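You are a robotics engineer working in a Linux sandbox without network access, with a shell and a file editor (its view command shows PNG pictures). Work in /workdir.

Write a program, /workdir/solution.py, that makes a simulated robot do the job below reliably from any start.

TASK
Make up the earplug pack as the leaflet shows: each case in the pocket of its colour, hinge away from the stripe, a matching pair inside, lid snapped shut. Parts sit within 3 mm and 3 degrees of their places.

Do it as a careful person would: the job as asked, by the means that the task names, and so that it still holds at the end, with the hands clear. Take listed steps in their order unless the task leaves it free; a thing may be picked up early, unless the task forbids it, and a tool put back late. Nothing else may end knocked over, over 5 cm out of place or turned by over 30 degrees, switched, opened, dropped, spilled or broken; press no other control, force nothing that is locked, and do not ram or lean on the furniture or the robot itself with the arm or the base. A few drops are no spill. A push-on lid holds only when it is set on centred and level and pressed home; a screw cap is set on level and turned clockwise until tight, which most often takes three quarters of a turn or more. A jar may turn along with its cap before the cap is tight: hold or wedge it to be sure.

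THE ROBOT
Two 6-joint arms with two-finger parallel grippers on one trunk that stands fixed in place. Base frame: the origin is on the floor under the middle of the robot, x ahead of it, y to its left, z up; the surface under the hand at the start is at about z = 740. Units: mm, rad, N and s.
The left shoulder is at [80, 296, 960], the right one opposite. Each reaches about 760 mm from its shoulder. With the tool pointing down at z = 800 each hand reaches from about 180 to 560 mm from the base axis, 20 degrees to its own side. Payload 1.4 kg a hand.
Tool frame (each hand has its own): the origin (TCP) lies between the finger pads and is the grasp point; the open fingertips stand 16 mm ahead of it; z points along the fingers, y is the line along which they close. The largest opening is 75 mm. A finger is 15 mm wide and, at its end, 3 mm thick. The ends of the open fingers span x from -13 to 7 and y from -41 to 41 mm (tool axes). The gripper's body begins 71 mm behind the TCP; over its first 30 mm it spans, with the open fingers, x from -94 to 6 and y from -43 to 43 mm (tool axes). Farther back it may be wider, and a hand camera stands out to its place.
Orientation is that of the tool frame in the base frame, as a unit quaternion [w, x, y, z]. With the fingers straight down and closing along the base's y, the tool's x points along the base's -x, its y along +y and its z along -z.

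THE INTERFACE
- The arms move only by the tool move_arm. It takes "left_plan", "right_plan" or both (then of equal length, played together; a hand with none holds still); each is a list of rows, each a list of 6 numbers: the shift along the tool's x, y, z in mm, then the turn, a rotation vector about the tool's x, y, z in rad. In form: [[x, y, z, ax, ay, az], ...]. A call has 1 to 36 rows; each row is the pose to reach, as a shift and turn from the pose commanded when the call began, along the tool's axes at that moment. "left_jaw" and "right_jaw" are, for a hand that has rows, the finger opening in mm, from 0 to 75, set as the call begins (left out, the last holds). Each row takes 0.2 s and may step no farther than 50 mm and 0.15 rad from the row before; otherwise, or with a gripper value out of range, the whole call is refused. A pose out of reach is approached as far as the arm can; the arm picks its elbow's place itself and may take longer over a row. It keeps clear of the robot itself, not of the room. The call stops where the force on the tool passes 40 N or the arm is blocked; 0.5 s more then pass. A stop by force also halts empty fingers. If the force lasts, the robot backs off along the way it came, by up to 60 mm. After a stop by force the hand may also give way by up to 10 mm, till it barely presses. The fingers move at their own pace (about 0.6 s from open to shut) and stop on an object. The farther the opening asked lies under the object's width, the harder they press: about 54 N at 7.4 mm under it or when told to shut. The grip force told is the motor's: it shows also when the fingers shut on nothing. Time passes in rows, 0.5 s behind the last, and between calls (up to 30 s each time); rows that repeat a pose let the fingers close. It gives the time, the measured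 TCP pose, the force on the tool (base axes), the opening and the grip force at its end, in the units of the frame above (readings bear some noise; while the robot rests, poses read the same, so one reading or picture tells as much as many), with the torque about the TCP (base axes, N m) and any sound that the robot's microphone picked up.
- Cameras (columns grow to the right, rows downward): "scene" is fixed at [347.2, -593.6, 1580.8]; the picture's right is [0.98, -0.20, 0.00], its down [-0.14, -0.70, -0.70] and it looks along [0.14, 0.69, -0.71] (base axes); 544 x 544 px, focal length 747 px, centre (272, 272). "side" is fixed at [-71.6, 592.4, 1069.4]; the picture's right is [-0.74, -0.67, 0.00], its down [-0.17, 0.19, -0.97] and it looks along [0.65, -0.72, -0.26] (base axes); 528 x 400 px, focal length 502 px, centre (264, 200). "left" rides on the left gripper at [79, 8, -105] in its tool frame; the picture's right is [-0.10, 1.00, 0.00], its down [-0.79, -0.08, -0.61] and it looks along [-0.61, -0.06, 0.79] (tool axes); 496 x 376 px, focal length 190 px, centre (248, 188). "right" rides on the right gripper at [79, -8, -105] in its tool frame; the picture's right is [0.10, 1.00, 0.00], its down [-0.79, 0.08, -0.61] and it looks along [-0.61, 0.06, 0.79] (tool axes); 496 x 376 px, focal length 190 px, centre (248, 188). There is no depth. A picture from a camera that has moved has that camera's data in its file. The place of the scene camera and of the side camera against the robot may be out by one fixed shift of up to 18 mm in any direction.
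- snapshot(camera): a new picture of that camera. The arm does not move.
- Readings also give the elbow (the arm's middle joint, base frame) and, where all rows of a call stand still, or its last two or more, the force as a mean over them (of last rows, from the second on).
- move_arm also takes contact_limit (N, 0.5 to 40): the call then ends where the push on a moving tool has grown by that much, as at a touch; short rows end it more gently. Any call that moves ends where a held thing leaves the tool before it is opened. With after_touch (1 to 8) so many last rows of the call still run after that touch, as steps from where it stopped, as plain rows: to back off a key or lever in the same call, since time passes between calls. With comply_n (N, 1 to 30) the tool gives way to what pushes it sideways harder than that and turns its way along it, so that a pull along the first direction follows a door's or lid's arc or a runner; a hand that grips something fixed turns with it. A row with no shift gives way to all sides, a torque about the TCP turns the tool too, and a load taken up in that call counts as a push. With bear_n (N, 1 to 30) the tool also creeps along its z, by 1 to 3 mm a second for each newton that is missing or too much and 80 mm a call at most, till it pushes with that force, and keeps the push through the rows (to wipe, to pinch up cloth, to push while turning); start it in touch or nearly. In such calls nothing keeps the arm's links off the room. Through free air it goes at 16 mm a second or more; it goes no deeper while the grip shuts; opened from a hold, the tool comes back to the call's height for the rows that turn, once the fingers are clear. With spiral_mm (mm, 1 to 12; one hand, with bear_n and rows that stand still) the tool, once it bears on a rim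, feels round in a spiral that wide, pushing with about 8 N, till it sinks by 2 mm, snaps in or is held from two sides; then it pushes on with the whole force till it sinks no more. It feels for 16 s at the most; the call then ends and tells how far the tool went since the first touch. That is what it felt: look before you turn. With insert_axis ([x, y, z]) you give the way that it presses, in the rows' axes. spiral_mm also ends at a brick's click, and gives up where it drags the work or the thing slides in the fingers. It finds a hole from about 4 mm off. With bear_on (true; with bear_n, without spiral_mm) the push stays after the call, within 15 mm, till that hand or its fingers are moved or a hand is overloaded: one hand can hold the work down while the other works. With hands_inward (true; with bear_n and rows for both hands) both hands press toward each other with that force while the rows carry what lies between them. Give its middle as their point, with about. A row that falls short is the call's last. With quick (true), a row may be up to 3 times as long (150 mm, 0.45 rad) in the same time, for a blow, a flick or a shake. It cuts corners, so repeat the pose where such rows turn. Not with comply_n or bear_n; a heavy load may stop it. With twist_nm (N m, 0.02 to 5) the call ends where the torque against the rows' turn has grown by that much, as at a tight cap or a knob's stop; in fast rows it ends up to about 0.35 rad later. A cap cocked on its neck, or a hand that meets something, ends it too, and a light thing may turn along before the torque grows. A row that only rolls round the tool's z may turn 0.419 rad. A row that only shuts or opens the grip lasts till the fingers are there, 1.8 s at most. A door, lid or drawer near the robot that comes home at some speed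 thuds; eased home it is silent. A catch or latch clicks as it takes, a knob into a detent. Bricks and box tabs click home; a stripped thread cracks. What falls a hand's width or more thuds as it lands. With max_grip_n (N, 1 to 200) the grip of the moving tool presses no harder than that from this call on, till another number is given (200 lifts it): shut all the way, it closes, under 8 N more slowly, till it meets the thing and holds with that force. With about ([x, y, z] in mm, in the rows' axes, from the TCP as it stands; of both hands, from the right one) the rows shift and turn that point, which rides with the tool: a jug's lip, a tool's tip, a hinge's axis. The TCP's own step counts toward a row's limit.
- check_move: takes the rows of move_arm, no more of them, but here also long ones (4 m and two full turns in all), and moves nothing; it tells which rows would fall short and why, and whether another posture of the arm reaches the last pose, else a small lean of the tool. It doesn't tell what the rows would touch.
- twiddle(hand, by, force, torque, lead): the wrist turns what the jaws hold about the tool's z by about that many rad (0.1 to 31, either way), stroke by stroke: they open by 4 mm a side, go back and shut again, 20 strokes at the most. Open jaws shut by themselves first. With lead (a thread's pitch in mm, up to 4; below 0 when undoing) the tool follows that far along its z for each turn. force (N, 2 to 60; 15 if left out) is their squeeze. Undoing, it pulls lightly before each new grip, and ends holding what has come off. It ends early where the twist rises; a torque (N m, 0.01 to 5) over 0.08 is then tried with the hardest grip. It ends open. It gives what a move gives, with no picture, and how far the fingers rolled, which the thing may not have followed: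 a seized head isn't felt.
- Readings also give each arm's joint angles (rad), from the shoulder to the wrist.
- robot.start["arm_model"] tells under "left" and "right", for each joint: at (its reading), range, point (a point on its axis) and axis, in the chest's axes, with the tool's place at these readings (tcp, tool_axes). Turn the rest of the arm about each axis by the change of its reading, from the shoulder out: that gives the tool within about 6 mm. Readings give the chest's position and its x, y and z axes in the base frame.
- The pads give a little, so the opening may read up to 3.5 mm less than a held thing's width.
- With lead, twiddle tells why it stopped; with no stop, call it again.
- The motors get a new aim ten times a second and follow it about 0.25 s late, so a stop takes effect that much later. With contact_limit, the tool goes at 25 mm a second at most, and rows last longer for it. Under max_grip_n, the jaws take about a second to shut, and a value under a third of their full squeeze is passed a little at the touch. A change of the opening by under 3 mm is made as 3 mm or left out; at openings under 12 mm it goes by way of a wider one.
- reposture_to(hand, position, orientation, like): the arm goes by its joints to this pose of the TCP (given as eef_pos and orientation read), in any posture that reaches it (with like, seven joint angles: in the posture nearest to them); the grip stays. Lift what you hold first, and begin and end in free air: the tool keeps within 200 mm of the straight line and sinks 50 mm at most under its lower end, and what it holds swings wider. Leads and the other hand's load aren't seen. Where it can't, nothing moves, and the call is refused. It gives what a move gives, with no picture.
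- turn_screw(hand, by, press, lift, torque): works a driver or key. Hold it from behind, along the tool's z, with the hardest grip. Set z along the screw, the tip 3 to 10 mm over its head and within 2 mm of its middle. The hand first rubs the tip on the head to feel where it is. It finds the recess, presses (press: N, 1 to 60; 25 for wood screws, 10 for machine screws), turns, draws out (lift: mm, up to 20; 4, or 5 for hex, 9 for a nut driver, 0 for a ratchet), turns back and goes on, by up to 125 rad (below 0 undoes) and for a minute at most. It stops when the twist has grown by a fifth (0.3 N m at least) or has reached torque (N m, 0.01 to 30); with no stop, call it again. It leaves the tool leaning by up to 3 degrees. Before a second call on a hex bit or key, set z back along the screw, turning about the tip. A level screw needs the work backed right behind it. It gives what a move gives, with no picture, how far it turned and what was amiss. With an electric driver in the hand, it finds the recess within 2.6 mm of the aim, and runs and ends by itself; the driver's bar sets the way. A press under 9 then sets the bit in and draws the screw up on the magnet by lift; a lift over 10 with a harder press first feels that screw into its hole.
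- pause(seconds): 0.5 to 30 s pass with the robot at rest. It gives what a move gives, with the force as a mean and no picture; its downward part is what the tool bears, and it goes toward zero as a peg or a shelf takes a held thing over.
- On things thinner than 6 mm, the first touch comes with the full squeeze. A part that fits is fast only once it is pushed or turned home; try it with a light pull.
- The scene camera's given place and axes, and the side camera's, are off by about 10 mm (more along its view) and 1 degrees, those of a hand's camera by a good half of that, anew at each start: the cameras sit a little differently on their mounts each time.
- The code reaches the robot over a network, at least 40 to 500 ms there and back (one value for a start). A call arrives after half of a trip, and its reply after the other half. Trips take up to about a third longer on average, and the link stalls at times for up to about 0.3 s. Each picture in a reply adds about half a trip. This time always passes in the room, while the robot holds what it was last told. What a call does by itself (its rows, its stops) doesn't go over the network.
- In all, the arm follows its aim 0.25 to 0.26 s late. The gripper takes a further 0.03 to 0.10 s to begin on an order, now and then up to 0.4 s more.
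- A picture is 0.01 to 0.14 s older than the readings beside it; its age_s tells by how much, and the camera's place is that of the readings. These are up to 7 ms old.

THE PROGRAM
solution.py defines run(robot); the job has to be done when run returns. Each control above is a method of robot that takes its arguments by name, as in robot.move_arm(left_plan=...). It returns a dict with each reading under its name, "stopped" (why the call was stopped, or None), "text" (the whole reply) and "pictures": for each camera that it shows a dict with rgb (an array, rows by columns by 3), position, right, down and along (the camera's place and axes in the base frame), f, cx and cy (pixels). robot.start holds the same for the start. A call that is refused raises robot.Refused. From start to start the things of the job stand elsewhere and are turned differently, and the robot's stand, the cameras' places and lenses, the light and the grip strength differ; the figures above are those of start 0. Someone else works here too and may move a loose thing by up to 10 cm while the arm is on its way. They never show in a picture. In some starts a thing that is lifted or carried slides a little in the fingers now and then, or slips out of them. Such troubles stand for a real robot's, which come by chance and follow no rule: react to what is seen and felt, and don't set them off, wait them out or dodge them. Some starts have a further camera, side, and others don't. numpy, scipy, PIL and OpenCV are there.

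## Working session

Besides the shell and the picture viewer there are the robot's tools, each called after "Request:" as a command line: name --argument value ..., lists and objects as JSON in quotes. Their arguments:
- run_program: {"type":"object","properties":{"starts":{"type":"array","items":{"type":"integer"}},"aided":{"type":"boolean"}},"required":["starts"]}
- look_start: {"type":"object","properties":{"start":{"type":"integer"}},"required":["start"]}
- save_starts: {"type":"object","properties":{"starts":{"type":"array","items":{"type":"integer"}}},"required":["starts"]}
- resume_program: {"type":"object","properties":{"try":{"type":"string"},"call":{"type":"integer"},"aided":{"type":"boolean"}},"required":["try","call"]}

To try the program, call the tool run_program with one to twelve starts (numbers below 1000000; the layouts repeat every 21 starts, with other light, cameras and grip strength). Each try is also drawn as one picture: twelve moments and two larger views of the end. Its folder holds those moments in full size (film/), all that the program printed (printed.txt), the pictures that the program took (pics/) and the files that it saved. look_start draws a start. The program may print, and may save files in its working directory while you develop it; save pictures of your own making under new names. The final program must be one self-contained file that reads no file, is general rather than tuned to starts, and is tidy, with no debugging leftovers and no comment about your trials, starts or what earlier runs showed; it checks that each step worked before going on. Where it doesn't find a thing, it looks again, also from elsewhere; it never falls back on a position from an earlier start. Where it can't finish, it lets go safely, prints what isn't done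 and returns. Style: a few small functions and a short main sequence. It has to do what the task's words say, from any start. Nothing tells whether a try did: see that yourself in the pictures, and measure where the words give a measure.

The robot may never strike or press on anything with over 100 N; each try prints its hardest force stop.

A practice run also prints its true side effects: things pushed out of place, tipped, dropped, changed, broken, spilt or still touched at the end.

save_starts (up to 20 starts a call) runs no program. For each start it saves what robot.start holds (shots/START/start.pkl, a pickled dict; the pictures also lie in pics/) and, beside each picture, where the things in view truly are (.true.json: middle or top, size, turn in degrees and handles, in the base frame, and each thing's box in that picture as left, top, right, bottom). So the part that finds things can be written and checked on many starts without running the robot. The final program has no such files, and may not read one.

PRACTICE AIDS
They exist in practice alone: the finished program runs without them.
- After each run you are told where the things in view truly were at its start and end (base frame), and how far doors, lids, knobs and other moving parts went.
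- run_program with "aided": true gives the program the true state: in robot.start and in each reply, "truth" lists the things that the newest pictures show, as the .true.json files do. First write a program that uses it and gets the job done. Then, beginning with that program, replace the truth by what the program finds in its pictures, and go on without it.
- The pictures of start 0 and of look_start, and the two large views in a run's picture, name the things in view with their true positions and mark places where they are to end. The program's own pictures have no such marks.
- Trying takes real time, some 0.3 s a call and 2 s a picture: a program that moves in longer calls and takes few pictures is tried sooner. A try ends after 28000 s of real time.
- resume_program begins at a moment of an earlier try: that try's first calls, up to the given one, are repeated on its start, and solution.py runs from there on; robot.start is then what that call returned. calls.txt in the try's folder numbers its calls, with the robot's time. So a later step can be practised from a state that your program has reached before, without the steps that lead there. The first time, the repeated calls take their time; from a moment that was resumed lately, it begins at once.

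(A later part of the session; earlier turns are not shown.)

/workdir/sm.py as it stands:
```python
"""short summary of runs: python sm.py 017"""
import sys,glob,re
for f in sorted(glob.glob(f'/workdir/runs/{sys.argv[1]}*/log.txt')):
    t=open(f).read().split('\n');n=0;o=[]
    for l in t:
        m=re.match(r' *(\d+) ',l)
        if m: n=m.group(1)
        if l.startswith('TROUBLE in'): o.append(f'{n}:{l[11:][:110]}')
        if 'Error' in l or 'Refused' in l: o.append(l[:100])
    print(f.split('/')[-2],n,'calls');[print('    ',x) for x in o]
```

```bash
cd /workdir && ls && python sm.py 050 | head -100
```

```text
__pycache__
base0.py
base1.py
build.sh
c2.py
cams.pkl
dev.py
e1.py
e10.py
e11.py
e12.py
e13.py
e14.py
e15.py
e16.py
e17.py
e18.py
e19.py
e2.py
e20.py
e21.py
e22.py
e23.py
e24.py
e25.py
e26.py
e3.py
e4.py
e5.py
e6.py
e7.py
e8.py
e9.py
ed1.py
hooks.py
incase.pkl
kin.py
la.py
lead.py
lg.sh
mont.py
off.py
old
old_p6.py
p1_geom.py
p2_shapes.py
p3_view.py
p4_find.py
p5_arm.py
p6_hand.py
p7_task.py
pic.py
pics
pl.py
runs
shots
show.py
sm.py
solution.py
start0
t1.py
t10.py
t11.py
t12.py
t13.py
t14.py
t15.py
t2.py
t20.py
t21.py
t22.py
t23.py
t24.py
t25.py
t26.py
t27.py
t28.py
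t29.py
t3.py
t30.py
t31.py
t32.py
t33.py
t34.py
t35.py
t36.py
t37.py
t38.py
t39.py
t4.py
t40.py
t41.py
t42.py
t43.py
t44.py
t45.py
t46.py
t47.py
t48.py
t49.py
t5.py
t50.py
t51.py
t52.py
t53.py
t54.py
t55.py
t56.py
t57.py
t58.py
t59.py
t6.py
t60.py
t61.py
t62.py
t63.py
t64.py
t65.py
t66.py
t67.py
t68.py
t69.py
t7.py
t70.py
t71.py
t72.py
t73.py
t8.py
t9.py
tt.py
v
v1.py
050_start1091 320 calls
     51:pick the red case isn't where it was
     130:pick the yellow case isn't where it was
     207:pick the green case isn't where it was
     277:pick the blue case isn't where it was
050_start1092 353 calls
     47:pick the red case isn't where it was
     140:pick the yellow case isn't where it was
     229:pick the green case isn't where it was
     303:pick the blue case isn't where it was
050_start1093 236 calls
     36:pick the red case isn't where it was
     82:pick the yellow case isn't where it was
     146:pick the green case isn't where it was
     212:pick the blue case isn't where it was
050_start1094 249 calls
     47:pick the red case isn't where it was
     96:pick the yellow case isn't where it was
     170:pick the green case isn't where it was
     225:pick the blue case isn't where it was
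050_start1095 289 calls
     34:pick the red case isn't where it was
     112:pick the yellow case isn't where it was
     201:pick the green case isn't where it was
     263:pick the blue case isn't where it was
050_start1096 305 calls
     55:pick the red case isn't where it was
     65:pick the red case isn't where it was
     70:pick the red case isn't where it was
     75:pick the red case isn't where it was
     80:pick the red case isn't where it was
     85:pick the red case isn't where it was
     118:pick the yellow case isn't where it was
     192:pick the green case isn't where it was
     268:pick the blue case isn't where it was
050_start1097 311 calls
     51:pick the red case isn't where it was
     113:pick the yellow case isn't where it was
     149:seat_case the yellow case doesn't sit in its pocket
     215:pick the green case isn't where it was
     268:pick the blue case isn't where it was
050_start1098 324 calls
     52:pick the red case isn't where it was
     129:pick the yellow case isn't where it was
     204:pick the green case isn't where it was
     277:pick the blue case isn't where it was
     281:pick the blue case isn't where it was
     306:pick the blue case isn't where it was
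     312:pick the blue case isn't where it was
     318:pick the blue case isn't where it was
     324:pick the blue case isn't where it was
```

```bash
cd /workdir && cat e22.py && cat lg.sh && wc -l p*.py
```

```text
# scatter the cases with the robot, forget, seat them
def scatter(arms, case, rng):
    scene, home = arms[0].scene, case.pose
    while True:
        d, th, yaw = rng.uniform(45, 95), rng.uniform(0, 6.28), rng.uniform(-3.14, 3.14)
        case.pose = far = flat_pose(home[0, 3] + d * np.cos(th), home[1, 3] + d * np.sin(th), 0, yaw)
        if not ((np.abs(apply(far, (14, 0, 0))[:2]) < BOARD_HALF - 8).all() and (np.abs(far[:2, 3]) < BOARD_HALF - 10).all() and clearance(scene, case, apply(far, case.corners() - [0, 0, 4])) > 3): continue
        steps = []
        try:
            for _ in range(4):
                arm, grip, stop = plan(arms, case, home)
                steps.append((arm, grip, case.pose))
                if stop is None: break
                case.pose = stop
            break
        except Trouble: pass
    case.pose, case.lost = home, False
    note("SCATTER", _ps(far))
    for arm, grip, place in steps[::-1]:
        set_down(take_turn(arms, arm), case, pick(arm, case, grip), place)
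    case.pose = home
    note("SCATTERED")
def run(robot):
    scene = Scene(); arms = [Arm(robot, "left", scene), Arm(robot, "right", scene)]
    for arm in arms: attempt(survey, arms, arm)
    rng = np.random.default_rng(int(robot.start["left_eef_pos"][0] * 10))
    for colour in COLOURS:
        try: scatter(arms, scene.cases[colour], rng)
        except Trouble as e: note("scatter failed", e)
        print(attempt(seat_case, arms, colour), end=" ")
#!/bin/sh
# lg.sh RUN from to : log between two call numbers, short form
awk -v a=$2 -v b=$3 '/^ *[0-9]+ /{n=$1} n>=a&&n<=b' runs/$1/log.txt | grep -v "${4:-^ *[0-9]* look}" | sed 's/ dq\[.*miss\[[^]]*\]//; s/ lid 14[0-9]//' | cut -c1-140
   63 p1_geom.py
  117 p2_shapes.py
  199 p3_view.py
  229 p4_find.py
  255 p5_arm.py
  238 p6_hand.py
  287 p7_task.py
    6 pic.py
   21 pl.py
 1415 total
```

```bash
cd /workdir && cat p7_task.py
```

```text
# ---------------------------------------------------------------- the job

PLUG_SLOT = 6.75  # from the middle of a case to each of its plugs
PLUG_DRIFT = np.radians(0.8)  # how far plugs turn while their lid is shut
LAID_OUT = ((0, 9.3, 0), (0, -9.3, 0))  # two plugs on the board, with room for a finger between them
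LOOKOUTS = [(x, y, 100) for x in (40, -35, -130) for y in (210, 70, -70, -210)]
RESTING_PLACES = [(-55, 0), (-35, 0), (-35, 84), (-35, -84), (-35, 165), (-35, -165)]


def park(arm):
    if not arm.parked:
        rise(arm)
        arm.go(inverse(arm.board) @ pose((340, 330 * arm.sign, 930), hand_axes(np.radians(10))), pace=25)
        arm.parked = True


def overview(arm, y=130, **options):
    arm.go(inverse(arm.board) @ pose((470, y * arm.sign, 890), hand_axes(np.radians(12))), **options)


def take_turn(arms, arm):
    """Clears the other arm away, and makes sure that this one knows where the board is."""
    for other in arms:
        if other is not arm:
            park(other)
    for y in (130, 210, 50):
        if not arm.sees_board:
            rise(arm)
            overview(arm, y, opening=45)
            with suppress(Trouble):
                arm.find_mount()
                arm.find_board()
    if not arm.sees_board:
        raise Trouble("the board isn't to be seen")
    return arm


def nearest_first(arms, place):
    return sorted(arms, key=lambda arm: -arm.sign * apply(arm.board, place)[1])


def go_over(arms, place, leans=(12, 20, 28, 35)):
    """Takes fingertips to a place: those of the arm that is out if it can, as steeply as it can."""
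    for arm, lean in product(sorted(nearest_first(arms, place), key=lambda arm: arm.parked), leans):
        target = pose(place, hand_axes(np.radians(lean)))
        if arm.reaches(target, 0.62):
            travel(take_turn(arms, arm), target, place[2], opening=14)
            return arm
    raise Trouble("no arm reaches that far")


def survey(arms, arm):
    """Has an arm look over its half of the board."""
    travel(take_turn(arms, arm), pose((-35, 140 * arm.sign, 0), hand_axes(np.radians(16))), 110)
    view = arm.look()
    arm.scene.pocket_ys.update(stripes_in(view))
    for thing in arm.scene.things:
        if thing.lost:
            sight(view, thing, arm.scene)


def search(arms, thing):
    """Looks for a thing from beside where it last was, then from one place after another."""
    x, y, _ = thing.pose[:3, 3]
    beside = (np.clip(x - 20, -130, 40), y - np.copysign(100, y), 55)
    thing.lost = True
    for place in [beside] + sorted(LOOKOUTS, key=lambda place: np.hypot(place[0] - x, place[1] - y)):
        with suppress(Trouble):
            if sight(go_over(arms, place).look(), thing, arms[0].scene):
                return
    raise Trouble(f"the {thing} isn't to be seen")


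def find_pocket(arms, colour):
    for y in POCKET_YS:
        if colour not in arms[0].scene.pocket_ys:
            arms[0].scene.pocket_ys.update(stripes_in(go_over(arms, (-10, y, 70)).look()))
    if colour not in arms[0].scene.pocket_ys:
        raise Trouble(f"the {colour} stripe isn't to be seen")


def resting_place(scene, thing, yaw=0.0):
    """A free place on the board where a thing can be set down and gripped anew."""
    places = [flat_pose(x, y, rest_height(thing.kind, x, y), yaw) for x, y in RESTING_PLACES]
    outline = thing.corners() * {"case": 1, "plug": [1.5, 3, 1], "pair": [1.5, 1.8, 1]}[thing.kind] - [0, 0, 6]
    return max(places, key=lambda place: min(clearance(scene, thing, apply(place, outline)), 7))


def carriers(arms, choices, start, end, elbow):
    """The arms and grips that reach from one pose of a thing to another, the best first."""
    for grip, arm in product(choices, nearest_first(arms, (start[:3, 3] + end[:3, 3]) / 2)):
        if all(arm.reaches(at_height(place @ grip.pose, z), elbow) for place in (end, start) for z in (5, TRAVEL)):
            yield arm, grip


def plan(arms, thing, goal):
    """An arm and a grip for a thing, and a stop on the way if they can't bring it right to its goal.

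    A case that lies askew is rather set down square first, since a pocket needs an exact grip."""
    scene = arms[0].scene
    stops = [resting_place(scene, thing, yaw) for yaw in np.radians([0, 90, -90])]
    askew = thing.kind == "case" and np.any(np.abs(turn_vector(thing.pose)) > [0.03, 0.03, 0.5])
    stops.insert(1 if askew else 0, None)
    demands = ((3, 0.85, True), (3, 0.62, True), (0, 0.45, True), (0, 0.45, False), (-99, 0.45, False))
    for (room, elbow, one_stop), stop in product(demands, stops):
        if stop is None:
            ways = carriers(arms, free_grips(scene, thing, [thing.pose], room), thing.pose, goal, elbow)
        elif not one_stop or any(carriers(arms, free_grips(scene, thing, [stop], room), stop, goal, elbow)):
            ways = carriers(arms, free_grips(scene, thing, [thing.pose, stop], room, anyhow=True), thing.pose, stop, elbow)
        else:
            ways = []
        for arm, grip in ways:
            return arm, grip, stop
    thing.lost = True
    raise Trouble(f"no arm reaches the {thing}")


def plan_lid(arms, case):
    """An arm and a path for shutting a lid, with the hand as steep as the arm's reach allows."""
    for elbow, lean, arm in product((0.8, 0.6, 0.4), (30, 34, 38, 42, 46), nearest_first(arms, case.pose[:3, 3])):
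        path = lid_path(case, np.radians(lean))
        if arm.reaches(at_height(path[0], OVER_LIDS), elbow):
            return take_turn(arms, arm), path
    raise Trouble(f"no arm reaches the lid of the {case}")


def carry(arm, thing, grip, goal, stop):
    """Picks a thing and puts it at its goal or at a stop. If that fails, it is set down on the board."""
    grip = pick(arm, thing, grip)
    try:
        if stop is None:
            put(arm, thing, grip, goal)
        else:
            set_down(arm, thing, grip, stop)
    except Trouble:
        thing.pose, thing.lost = arm.tips @ inverse(grip.pose), not holds(arm, grip)
        if not thing.lost:
            set_down(arm, thing, grip, resting_place(arm.scene, thing))
        raise


def bring(arms, thing, goal):
    """Brings a thing to goal(), by way of stops on the board where one grip can't do it. Gives the last arm."""
    for _ in range(4):
        if thing.lost or thing.on_lid:
            search(arms, thing)
        if thing.on_lid:
            rock_back(go_over(arms, apply(thing.pose, (8, 0, 55)), (35, 43)), thing)
        arm, grip, stop = plan(arms, thing, goal())
        carry(take_turn(arms, arm), thing, grip, goal, stop)
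        if stop is None:
            return arm
    raise Trouble(f"the {thing} can't be turned to fit")


def inspect(arms, case):
    """Looks from two sides whether a case sits in its pocket, and whether its lid is shut."""
    scene = arms[0].scene
    views = [go_over(arms, (10, scene.pocket_ys[case.colour] + aside, 55)).look() for aside in (45, -45)]
    pocket = scene.pocket(case.colour)
    fits = [fit_thing(views, replace(case, pose=pocket, lid=lid), [2, 2, 2, 0.05, 0.05, 0.05, 0.02]) for lid in (0, LID_OPEN)]
    shut = fits[0][1] > fits[1][1] + 0.18
    seen, share = fits[0 if shut else 1]
    limits = [3.5, 2.5, 3.5, 0.08, 0.12, 0.042 if shut else 0.07]
    case.placed = share > 0.5 and np.all(np.abs(difference(seen.pose, pocket)) < limits)
    on_edge = not case.placed and share > 0.7 and seen.pose[2, 3] > POCKET_FLOOR + 1.5
    case.pose, case.lost = seen.pose if on_edge else pocket, not (case.placed or on_edge)
    if share > 0.5:
        case.lid = 0.0 if shut else LID_OPEN


def count_plugs(arms, colour):
    """Looks into a case, and notes the plugs that lie in it."""
    scene = arms[0].scene
    view, case = go_over(arms, (50, scene.pocket_ys[colour], 55)).look(), scene.cases[colour]
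    if fit_lying(view, replace(case, pose=scene.pocket(colour)))[1] < 0.5:
        case.placed, case.lost = False, True
        raise Trouble(f"the {case} has left its pocket")
    ys = plugs_in(view, scene.pocket(colour))
    for number, plug in enumerate(scene.plugs[colour]):
        plug.lost, plug.placed = (plug.lost or plug.placed) and number >= len(ys), number < len(ys)
        if plug.placed:
            plug.pose = scene.pocket(colour) @ pose((0, ys[number], CASE_FLOOR + PLUG_RADIUS))


def place_in_case(scene, colour):
    """Where plugs go in their case: a pair in its middle, a second plug on the side that is free."""
    pocket, first = scene.pocket(colour), scene.plugs[colour][0]
    taken = (inverse(pocket) @ first.pose)[1, 3]
    y = -np.copysign(np.clip(2 * PLUG_SLOT + 1.5 - abs(taken), PLUG_SLOT, 9), taken) if first.placed else 0
    return pocket @ flat_pose(0.5, y, CASE_FLOOR + PLUG_RADIUS, -PLUG_DRIFT)


def lay_out(arms, plug, spot):
    """Brings a plug to a spot on the board, and looks whether it has stayed there."""
    for leeway in (2.0, 3.0):
        sight(bring(arms, plug, lambda: spot).look(), plug, arms[0].scene)
        miss = np.abs(difference(plug.pose, spot))
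        if not plug.lost and miss[0] < leeway and miss[1] < 5.5 and miss[5] < 0.25:
            return
    raise Trouble(f"a {plug} doesn't stay where it is laid")


def pair_up(arms, pair):
    """Lays the two plugs of a colour side by side on the board, to be gripped as one."""
    plugs = arms[0].scene.plugs[pair.colour]
    pair.spots = LAID_OUT
    place = resting_place(arms[0].scene, pair)
    for plug, spot in zip(plugs, LAID_OUT):
        lay_out(arms, plug, place @ pose(spot))
    pair.pose = flat_pose(*np.mean([plug.pose[:3, 3] for plug in plugs], axis=0))
    pair.spots = [plug.pose[:3, 3] - pair.pose[:3, 3] for plug in plugs]
    pair.lost, plugs[0].lost, plugs[1].lost = False, True, True


def seat_case(arms, colour):
    scene = arms[0].scene
    case = scene.cases[colour]
    if not case.placed:
        find_pocket(arms, colour)
        bring(arms, case, lambda: scene.pocket(colour))
        inspect(arms, case)
        if case.placed and case.lid and scene.plugs[colour][0].placed:
            count_plugs(arms, colour)
    if not case.placed:
        raise Trouble(f"the {case} doesn't sit in its pocket")


def fill_case(arms, colour):
    scene = arms[0].scene
    pair, (first, second) = scene.pairs[colour], scene.plugs[colour]
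    seat_case(arms, colour)
    if first.lost or second.lost:
        count_plugs(arms, colour)
    if not second.placed:
        if pair.lost and not first.placed:
            pair_up(arms, pair)
        load = second if first.placed else pair
        bring(arms, load, lambda: place_in_case(scene, colour))
        load.lost = True
        count_plugs(arms, colour)
    if not second.placed:
        raise Trouble(f"the {colour} case lacks a plug")


def shut_case(arms, colour):
    case = arms[0].scene.cases[colour]
    fill_case(arms, colour)
    if case.lid:
        case.pose = arms[0].scene.pocket(colour)
        try:
            shut_lid(*plan_lid(arms, case))
        finally:
            inspect(arms, case)
    if case.lid or not case.placed:
        raise Trouble(f"the {case} isn't shut in its pocket")


def confirm_case(arms, colour):
    inspect(arms, arms[0].scene.cases[colour])
    shut_case(arms, colour)


def attempt(step, arms, subject, tries=6):
    """Repeats a step until it has worked. Gives what was last amiss if it never does."""
    for _ in range(tries):
        try:
            return step(arms, subject)
        except (Trouble, arms[0].robot.Refused) as trouble:
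            amiss = str(trouble)
    return amiss


def run(robot):
    scene = Scene()
    arms = [Arm(robot, "left", scene), Arm(robot, "right", scene)]
    for arm in arms:
        attempt(survey, arms, arm)
    amiss = {}
    for step, colour in product((seat_case, fill_case, shut_case, confirm_case), COLOURS):
        amiss[colour] = attempt(step, arms, colour, 2 if amiss.get(colour) else 6)
    for arm in arms:
        attempt(lambda _, subject: park(subject), arms, arm)
    for colour in COLOURS:
        print(f"The {colour} case is not done: {amiss[colour]}." if amiss[colour] else f"The {colour} case is done.")
```

```bash
cd /workdir && cat p6_hand.py
```

```text
# ---------------------------------------------------------------- picking, placing and shutting

TRAVEL, OVER_LIDS = 45.0, 64.0  # the fingertips' height on the way, and where they cross an open lid
HOVER = 10.0  # how far above its place a thing is lined up
OVER_RIM = 16.2  # the height at which fingers let plugs go: they have no room to open inside a case
LID_REACH = 37.7  # from a hinge to the fingers that touch the free edge of its lid


@dataclass
class Grip:
    """A way to hold a thing."""
    width: float  # the opening that the fingers read on it
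    ready: float  # the opening on the way down to it
    release: float  # the opening that lets it go
    squeeze: float
    leeway: tuple  # how far from their place the fingertips may be
    pose: np.ndarray = None  # of the fingertips, on the thing


@dataclass
class Landing:
    """How a thing is lowered into its place."""
    fit: tuple  # how far from over its place it may be when it is lowered
    twist: float  # and by how many degrees it may be turned
    sink: float  # how far it is steered beyond its place
    leeway: tuple  # how far from its place it may be let go


INTO_POCKET = Landing((1.0, 0.7, 3), 1.5, 2, (2.2, 2.0, 2.1))
ONTO_BOARD = Landing((1.0, 1.0, 3), 1.5, 0, (1.2, 1.6, 1.4))
INTO_CASE = Landing((0.9, 0.7, 3), 0.8, -0.2, (1.2, 0.9, 0.9))
GRIPS = {"case": Grip(34.3, 47, 44, 15, (2.5, 1.2, 0.9)), "wall": Grip(1.0, 15, 12, 10, (2.0, 1.5, 0.9)),
         "plug": Grip(10.7, 21, 14, 10, (1.8, 1.2, 0.8)), "pair": Grip(21.8, 39, 24.8, 10, (1.5, 1.0, 0.7))}


def grips(thing, anyhow=False):
    """The ways to hold a thing, the best first: across its middle and, on demand, by a wall or an end."""
    spots = [(thing.kind, (0, 0, 6.5) if thing.kind == "case" else (0, 0, -0.8), 0)]
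    if anyhow and thing.kind == "case":
        spots += [("wall", (-16.7, 0, 6.5), np.pi / 2), ("wall", (0, 16.7, 6.5), 0), ("wall", (0, -16.7, 6.5), 0)]
    if anyhow and thing.kind == "plug":
        spots += [("plug", (-8, 0, -0.8), 0), ("plug", (7, 0, -0.8), 0)]
    leans = np.roll(np.radians([28, 33, 38, 43, 15, 5]), -thing.misses)
    for (name, middle, heading), flip, lean in product(spots, (0, np.pi), leans):
        yield replace(GRIPS[name], pose=flat_pose(*middle, heading + flip) @ pose((-3, 0, 0), hand_axes(lean)))


def clearance(scene, thing, points):
    """How far points keep from all but one thing, on their way straight down."""
    bodies = [FIXTURE[part] for part in (TRAY_PART, *STAND_PARTS)]
    bodies += [apply(other.pose, other.corners())[part] for other in scene.known(but=thing) for part in other.parts()]
    gaps = [-cv2.pointPolygonTest(cv2.convexHull(body[:, :2].astype(np.float32)), (x, y), True)
            for body in bodies for x, y, z in points if z < body[:, 2].max()]
    return min(gaps + list(LEAFLET_FOOT + LEAFLET_SLOPE * points[:, 2] - points[:, 0]))


def free_grips(scene, thing, places, room, anyhow=False):
    """The grips for which the open hand has room when the thing lies at these places."""
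    for grip in grips(thing, anyhow):
        hand = np.vstack(both_fingers(FINGER, grip.ready) + (PALM, HAND_CAMERA)) - FINGERTIP
        if all(clearance(scene, thing, apply(place @ grip.pose, hand)) > room for place in places):
            yield grip


def weights_for(leeway, heading=0.0, swing=np.zeros(6), twist=1.5):
    """Weighs a change of pose by its leeway, as it will stand after a swing has undone its height."""
    shear = np.eye(6) - np.outer(swing * [1, 1, 0, 1, 1, 1], np.eye(6)[2])
    return np.kron(np.eye(2), turn([0, 0, -heading])) @ shear / np.array([*leeway, *np.radians([2.5, 3, twist])])[:, None]


def rise(arm, height=TRAVEL):
    if arm.tips[2, 3] < height - 8:
        arm.go(at_height(arm.tips, height), pace=10)


def travel(arm, target, height=TRAVEL, **options):
    """Rises, then goes over to a pose above the target."""
    rise(arm)
    arm.go(at_height(target, height), **options)


def settle(arm, aim, weights):
    """Corrects the hand until it is where aim(), which looks anew each time, wants it."""
    for tries in range(10):
        change = difference(aim(), arm.tips)
        if np.abs(weights @ change).max() < 1 + 0.1 * tries:
            return
        arm.nudge(change, weights)
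    raise Trouble(f"the {arm.side} hand doesn't get to its place")


def holds(arm, grip):
    return abs(arm.opening - grip.width) < 2.5


def pick(arm, thing, grip):
    """Grips a thing. Gives the grip as it has turned out."""
    def aim():
        view = arm.look()
        if thing.kind == "case":
            seen, match = fit_lying(view, thing)
            if match < 0.45:
                raise Trouble(f"the {thing} isn't where it was")
            thing.pose = seen.pose
        return thing.pose @ grip.pose

    travel(arm, thing.pose @ grip.pose, opening=grip.ready)
    before = thing.pose
    sight(arm.look(), thing, arm.scene)
    change = difference(thing.pose, before)
    if thing.lost or thing.on_lid or np.linalg.norm(change[:3]) > 6 or abs(change[5]) > 0.3:
        thing.lost |= thing.kind != "plug"
        raise Trouble(f"the {thing} isn't where it was")
    thing.misses += 1
    arm.go(shifted(thing.pose @ grip.pose, [0, 0, 1]), pace=8)
    settle(arm, aim, weights_for(grip.leeway, yaw_of(arm.tips)))
    square = flat_pose(*grip.pose[:3, 3], yaw_of(grip.pose))
    offset = inverse(thing.pose @ square) @ arm.tips
    arm.set_fingers(0, rows=6, max_grip_n=grip.squeeze)
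    thing.spots = np.clip(thing.spots, -PLUG_RADIUS, PLUG_RADIUS)
    if not holds(arm, grip):
        arm.set_fingers(grip.ready)
        raise Trouble(f"the fingers missed the {thing}")
    thing.misses = 0
    return replace(grip, pose=square @ pose(offset[:3, 3] * [1, 0, 1], hand_axes(np.arctan2(offset[0, 2], -offset[2, 2]))))


def look_at_held(arm, thing, grip):
    """Looks how a thing lies in the fingers, in case that it has slid. Gives their pose on it."""
    thing.pose = arm.tips @ inverse(grip.pose)
    view = arm.look()
    if not holds(arm, grip):
        raise Trouble(f"the {thing} has slipped out")
    thing.pose = arm.tips @ inverse(grip.pose)
    if thing.kind == "case" or thing.pose[0, 3] < -30:
        twist = 0.02 if thing.kind == "case" else 0.003
        thing.pose = fit_thing([view], thing, [0.15, 0.3, 1.0, 0.003, 0.02, twist, 0.005])[0].pose
    return inverse(thing.pose) @ arm.tips


def let_go(arm, thing, grip, place):
    arm.set_fingers(grip.release)
    thing.pose = place
    arm.lower(-8)
    rise(arm)


def set_down(arm, thing, grip, place):
    """Sets a held thing down on the bare board."""
    target = place @ grip.pose
    travel(arm, target)
    with suppress(Trouble):
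        look_at_held(arm, thing, grip)
    arm.go(shifted(target, [0, 0, 5]), pace=8)
    arm.lower(arm.tips[2, 3] - target[2, 3])
    let_go(arm, thing, grip, place)


def land(arm, thing, grip, aim, landing):
    """Lines a held thing up over its place and lowers it, till the fingertips are at aim(hold)."""
    def above():
        return shifted(moved_by(aim(look_at_held(arm, thing, grip)), swing * (HOVER - 2)), [0, 0, 2])

    swing = arm.swing(arm.joints_for(aim(grip.pose), arm.joints)[0])
    travel(arm, moved_by(aim(grip.pose), swing * HOVER))
    for tries in range(8):
        leeway = np.array(landing.leeway) * (1 + 0.08 * tries)
        arm.go(above(), pace=8)
        settle(arm, above, weights_for(landing.fit, swing=swing, twist=landing.twist))
        gap = arm.tips[2, 3] - aim(inverse(thing.pose) @ arm.tips)[2, 3]
        for _ in range(3):
            arm.lower(gap + landing.sink)
            *aside, gap = -difference(aim(look_at_held(arm, thing, grip)), arm.tips)[:3]
            if gap < leeway[2]:
                break
        if np.all(np.abs([*aside, gap]) < leeway):
            return
    raise Trouble(f"the {thing} doesn't go down into its place")


def put(arm, thing, grip, goal):
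    """Puts a held thing at goal(): a case into its pocket, or plugs onto the board or into a case."""
    if thing.kind == "case":
        land(arm, thing, grip, lambda hold: goal() @ hold, INTO_POCKET)
        arm.press((-3.5, 0, 0))  # takes up the play now, or shutting the lid would jolt the plugs
    elif goal()[2, 3] < TRAY_TOP:
        land(arm, thing, grip, lambda hold: goal() @ hold, ONTO_BOARD)
    else:
        travel(arm, flat_pose(-45, goal()[1, 3], 0) @ grip.pose)
        grip = replace(grip, pose=look_at_held(arm, thing, grip))
        land(arm, thing, grip, lambda hold: at_height(goal() @ hold, OVER_RIM), INTO_CASE)
    let_go(arm, thing, grip, goal())


def rock_back(arm, case):
    """Brings a case that lies on its lid back onto its base, by drawing its raised wall down."""
    arm.look()
    for point in ((8, 0, 30), (8, 0, 18), (-24, 0, 16)):
        arm.go(pose(apply(case.pose, point), arm.tips[:3, :3]), pace=4)
    case.on_lid = False
    rise(arm)


def lid_path(case, lean):
    """Poses for the fingers, whose near edges push a lid's free edge up and towards its hinge.

    Pushed so, the case stays down in its pocket. Once the lid lies along the fingers, their tips
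    carry it on round until it is flat."""
    outward = np.exp(1j * lean)
    run_up = LID_REACH * np.exp(1j * (np.pi - LID_OPEN)) + outward * np.array([7 - 19j, 6 - 16j, 4.5 - 13j, 2.5 - 9.5j, -5.5j, -3 - 1.5j])
    sweep = (LID_REACH - 3.5) * np.exp(1j * np.linspace(np.radians(39), lean + np.radians(81), 14)) - 2
    tips = np.append(run_up, sweep) - 10j * outward
    carry_on = abs(tips[-1] + 2) * np.exp(1j * np.linspace(np.angle(tips[-1] + 2), np.radians(162), 8)[1:]) - 2
    return [case.pose @ pose(HINGE + (tip.real, 0, tip.imag), hand_axes(lean)) for tip in np.append(tips, carry_on)]


def shut_lid(arm, path):
    """Swings a lid over and, without letting it spring back, presses it home till it clicks."""
    def aim():
        arm.look()
        return path[0]

    rise(arm, OVER_LIDS + 3)
    travel(arm, path[0], OVER_LIDS, opening=14)
    with suppress(Trouble):
        arm.look()
    arm.go(shifted(path[0], [1, 0, 10]), pace=8)
    arm.go(aim(), pace=4)
    settle(arm, aim, weights_for((2, 2, 2)))
    clicks = arm.clicks
    arm.trace(path[1:], touching=True)
    for force in (7, 11, 16, 22):
        if arm.clicks == clicks and arm.tips[2, 3] > 19:
            arm.press((0, 0, -force))
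    arm.lower(-8)
    arm.go(shifted(arm.tips, [-8, 0, 28]), pace=8)
```

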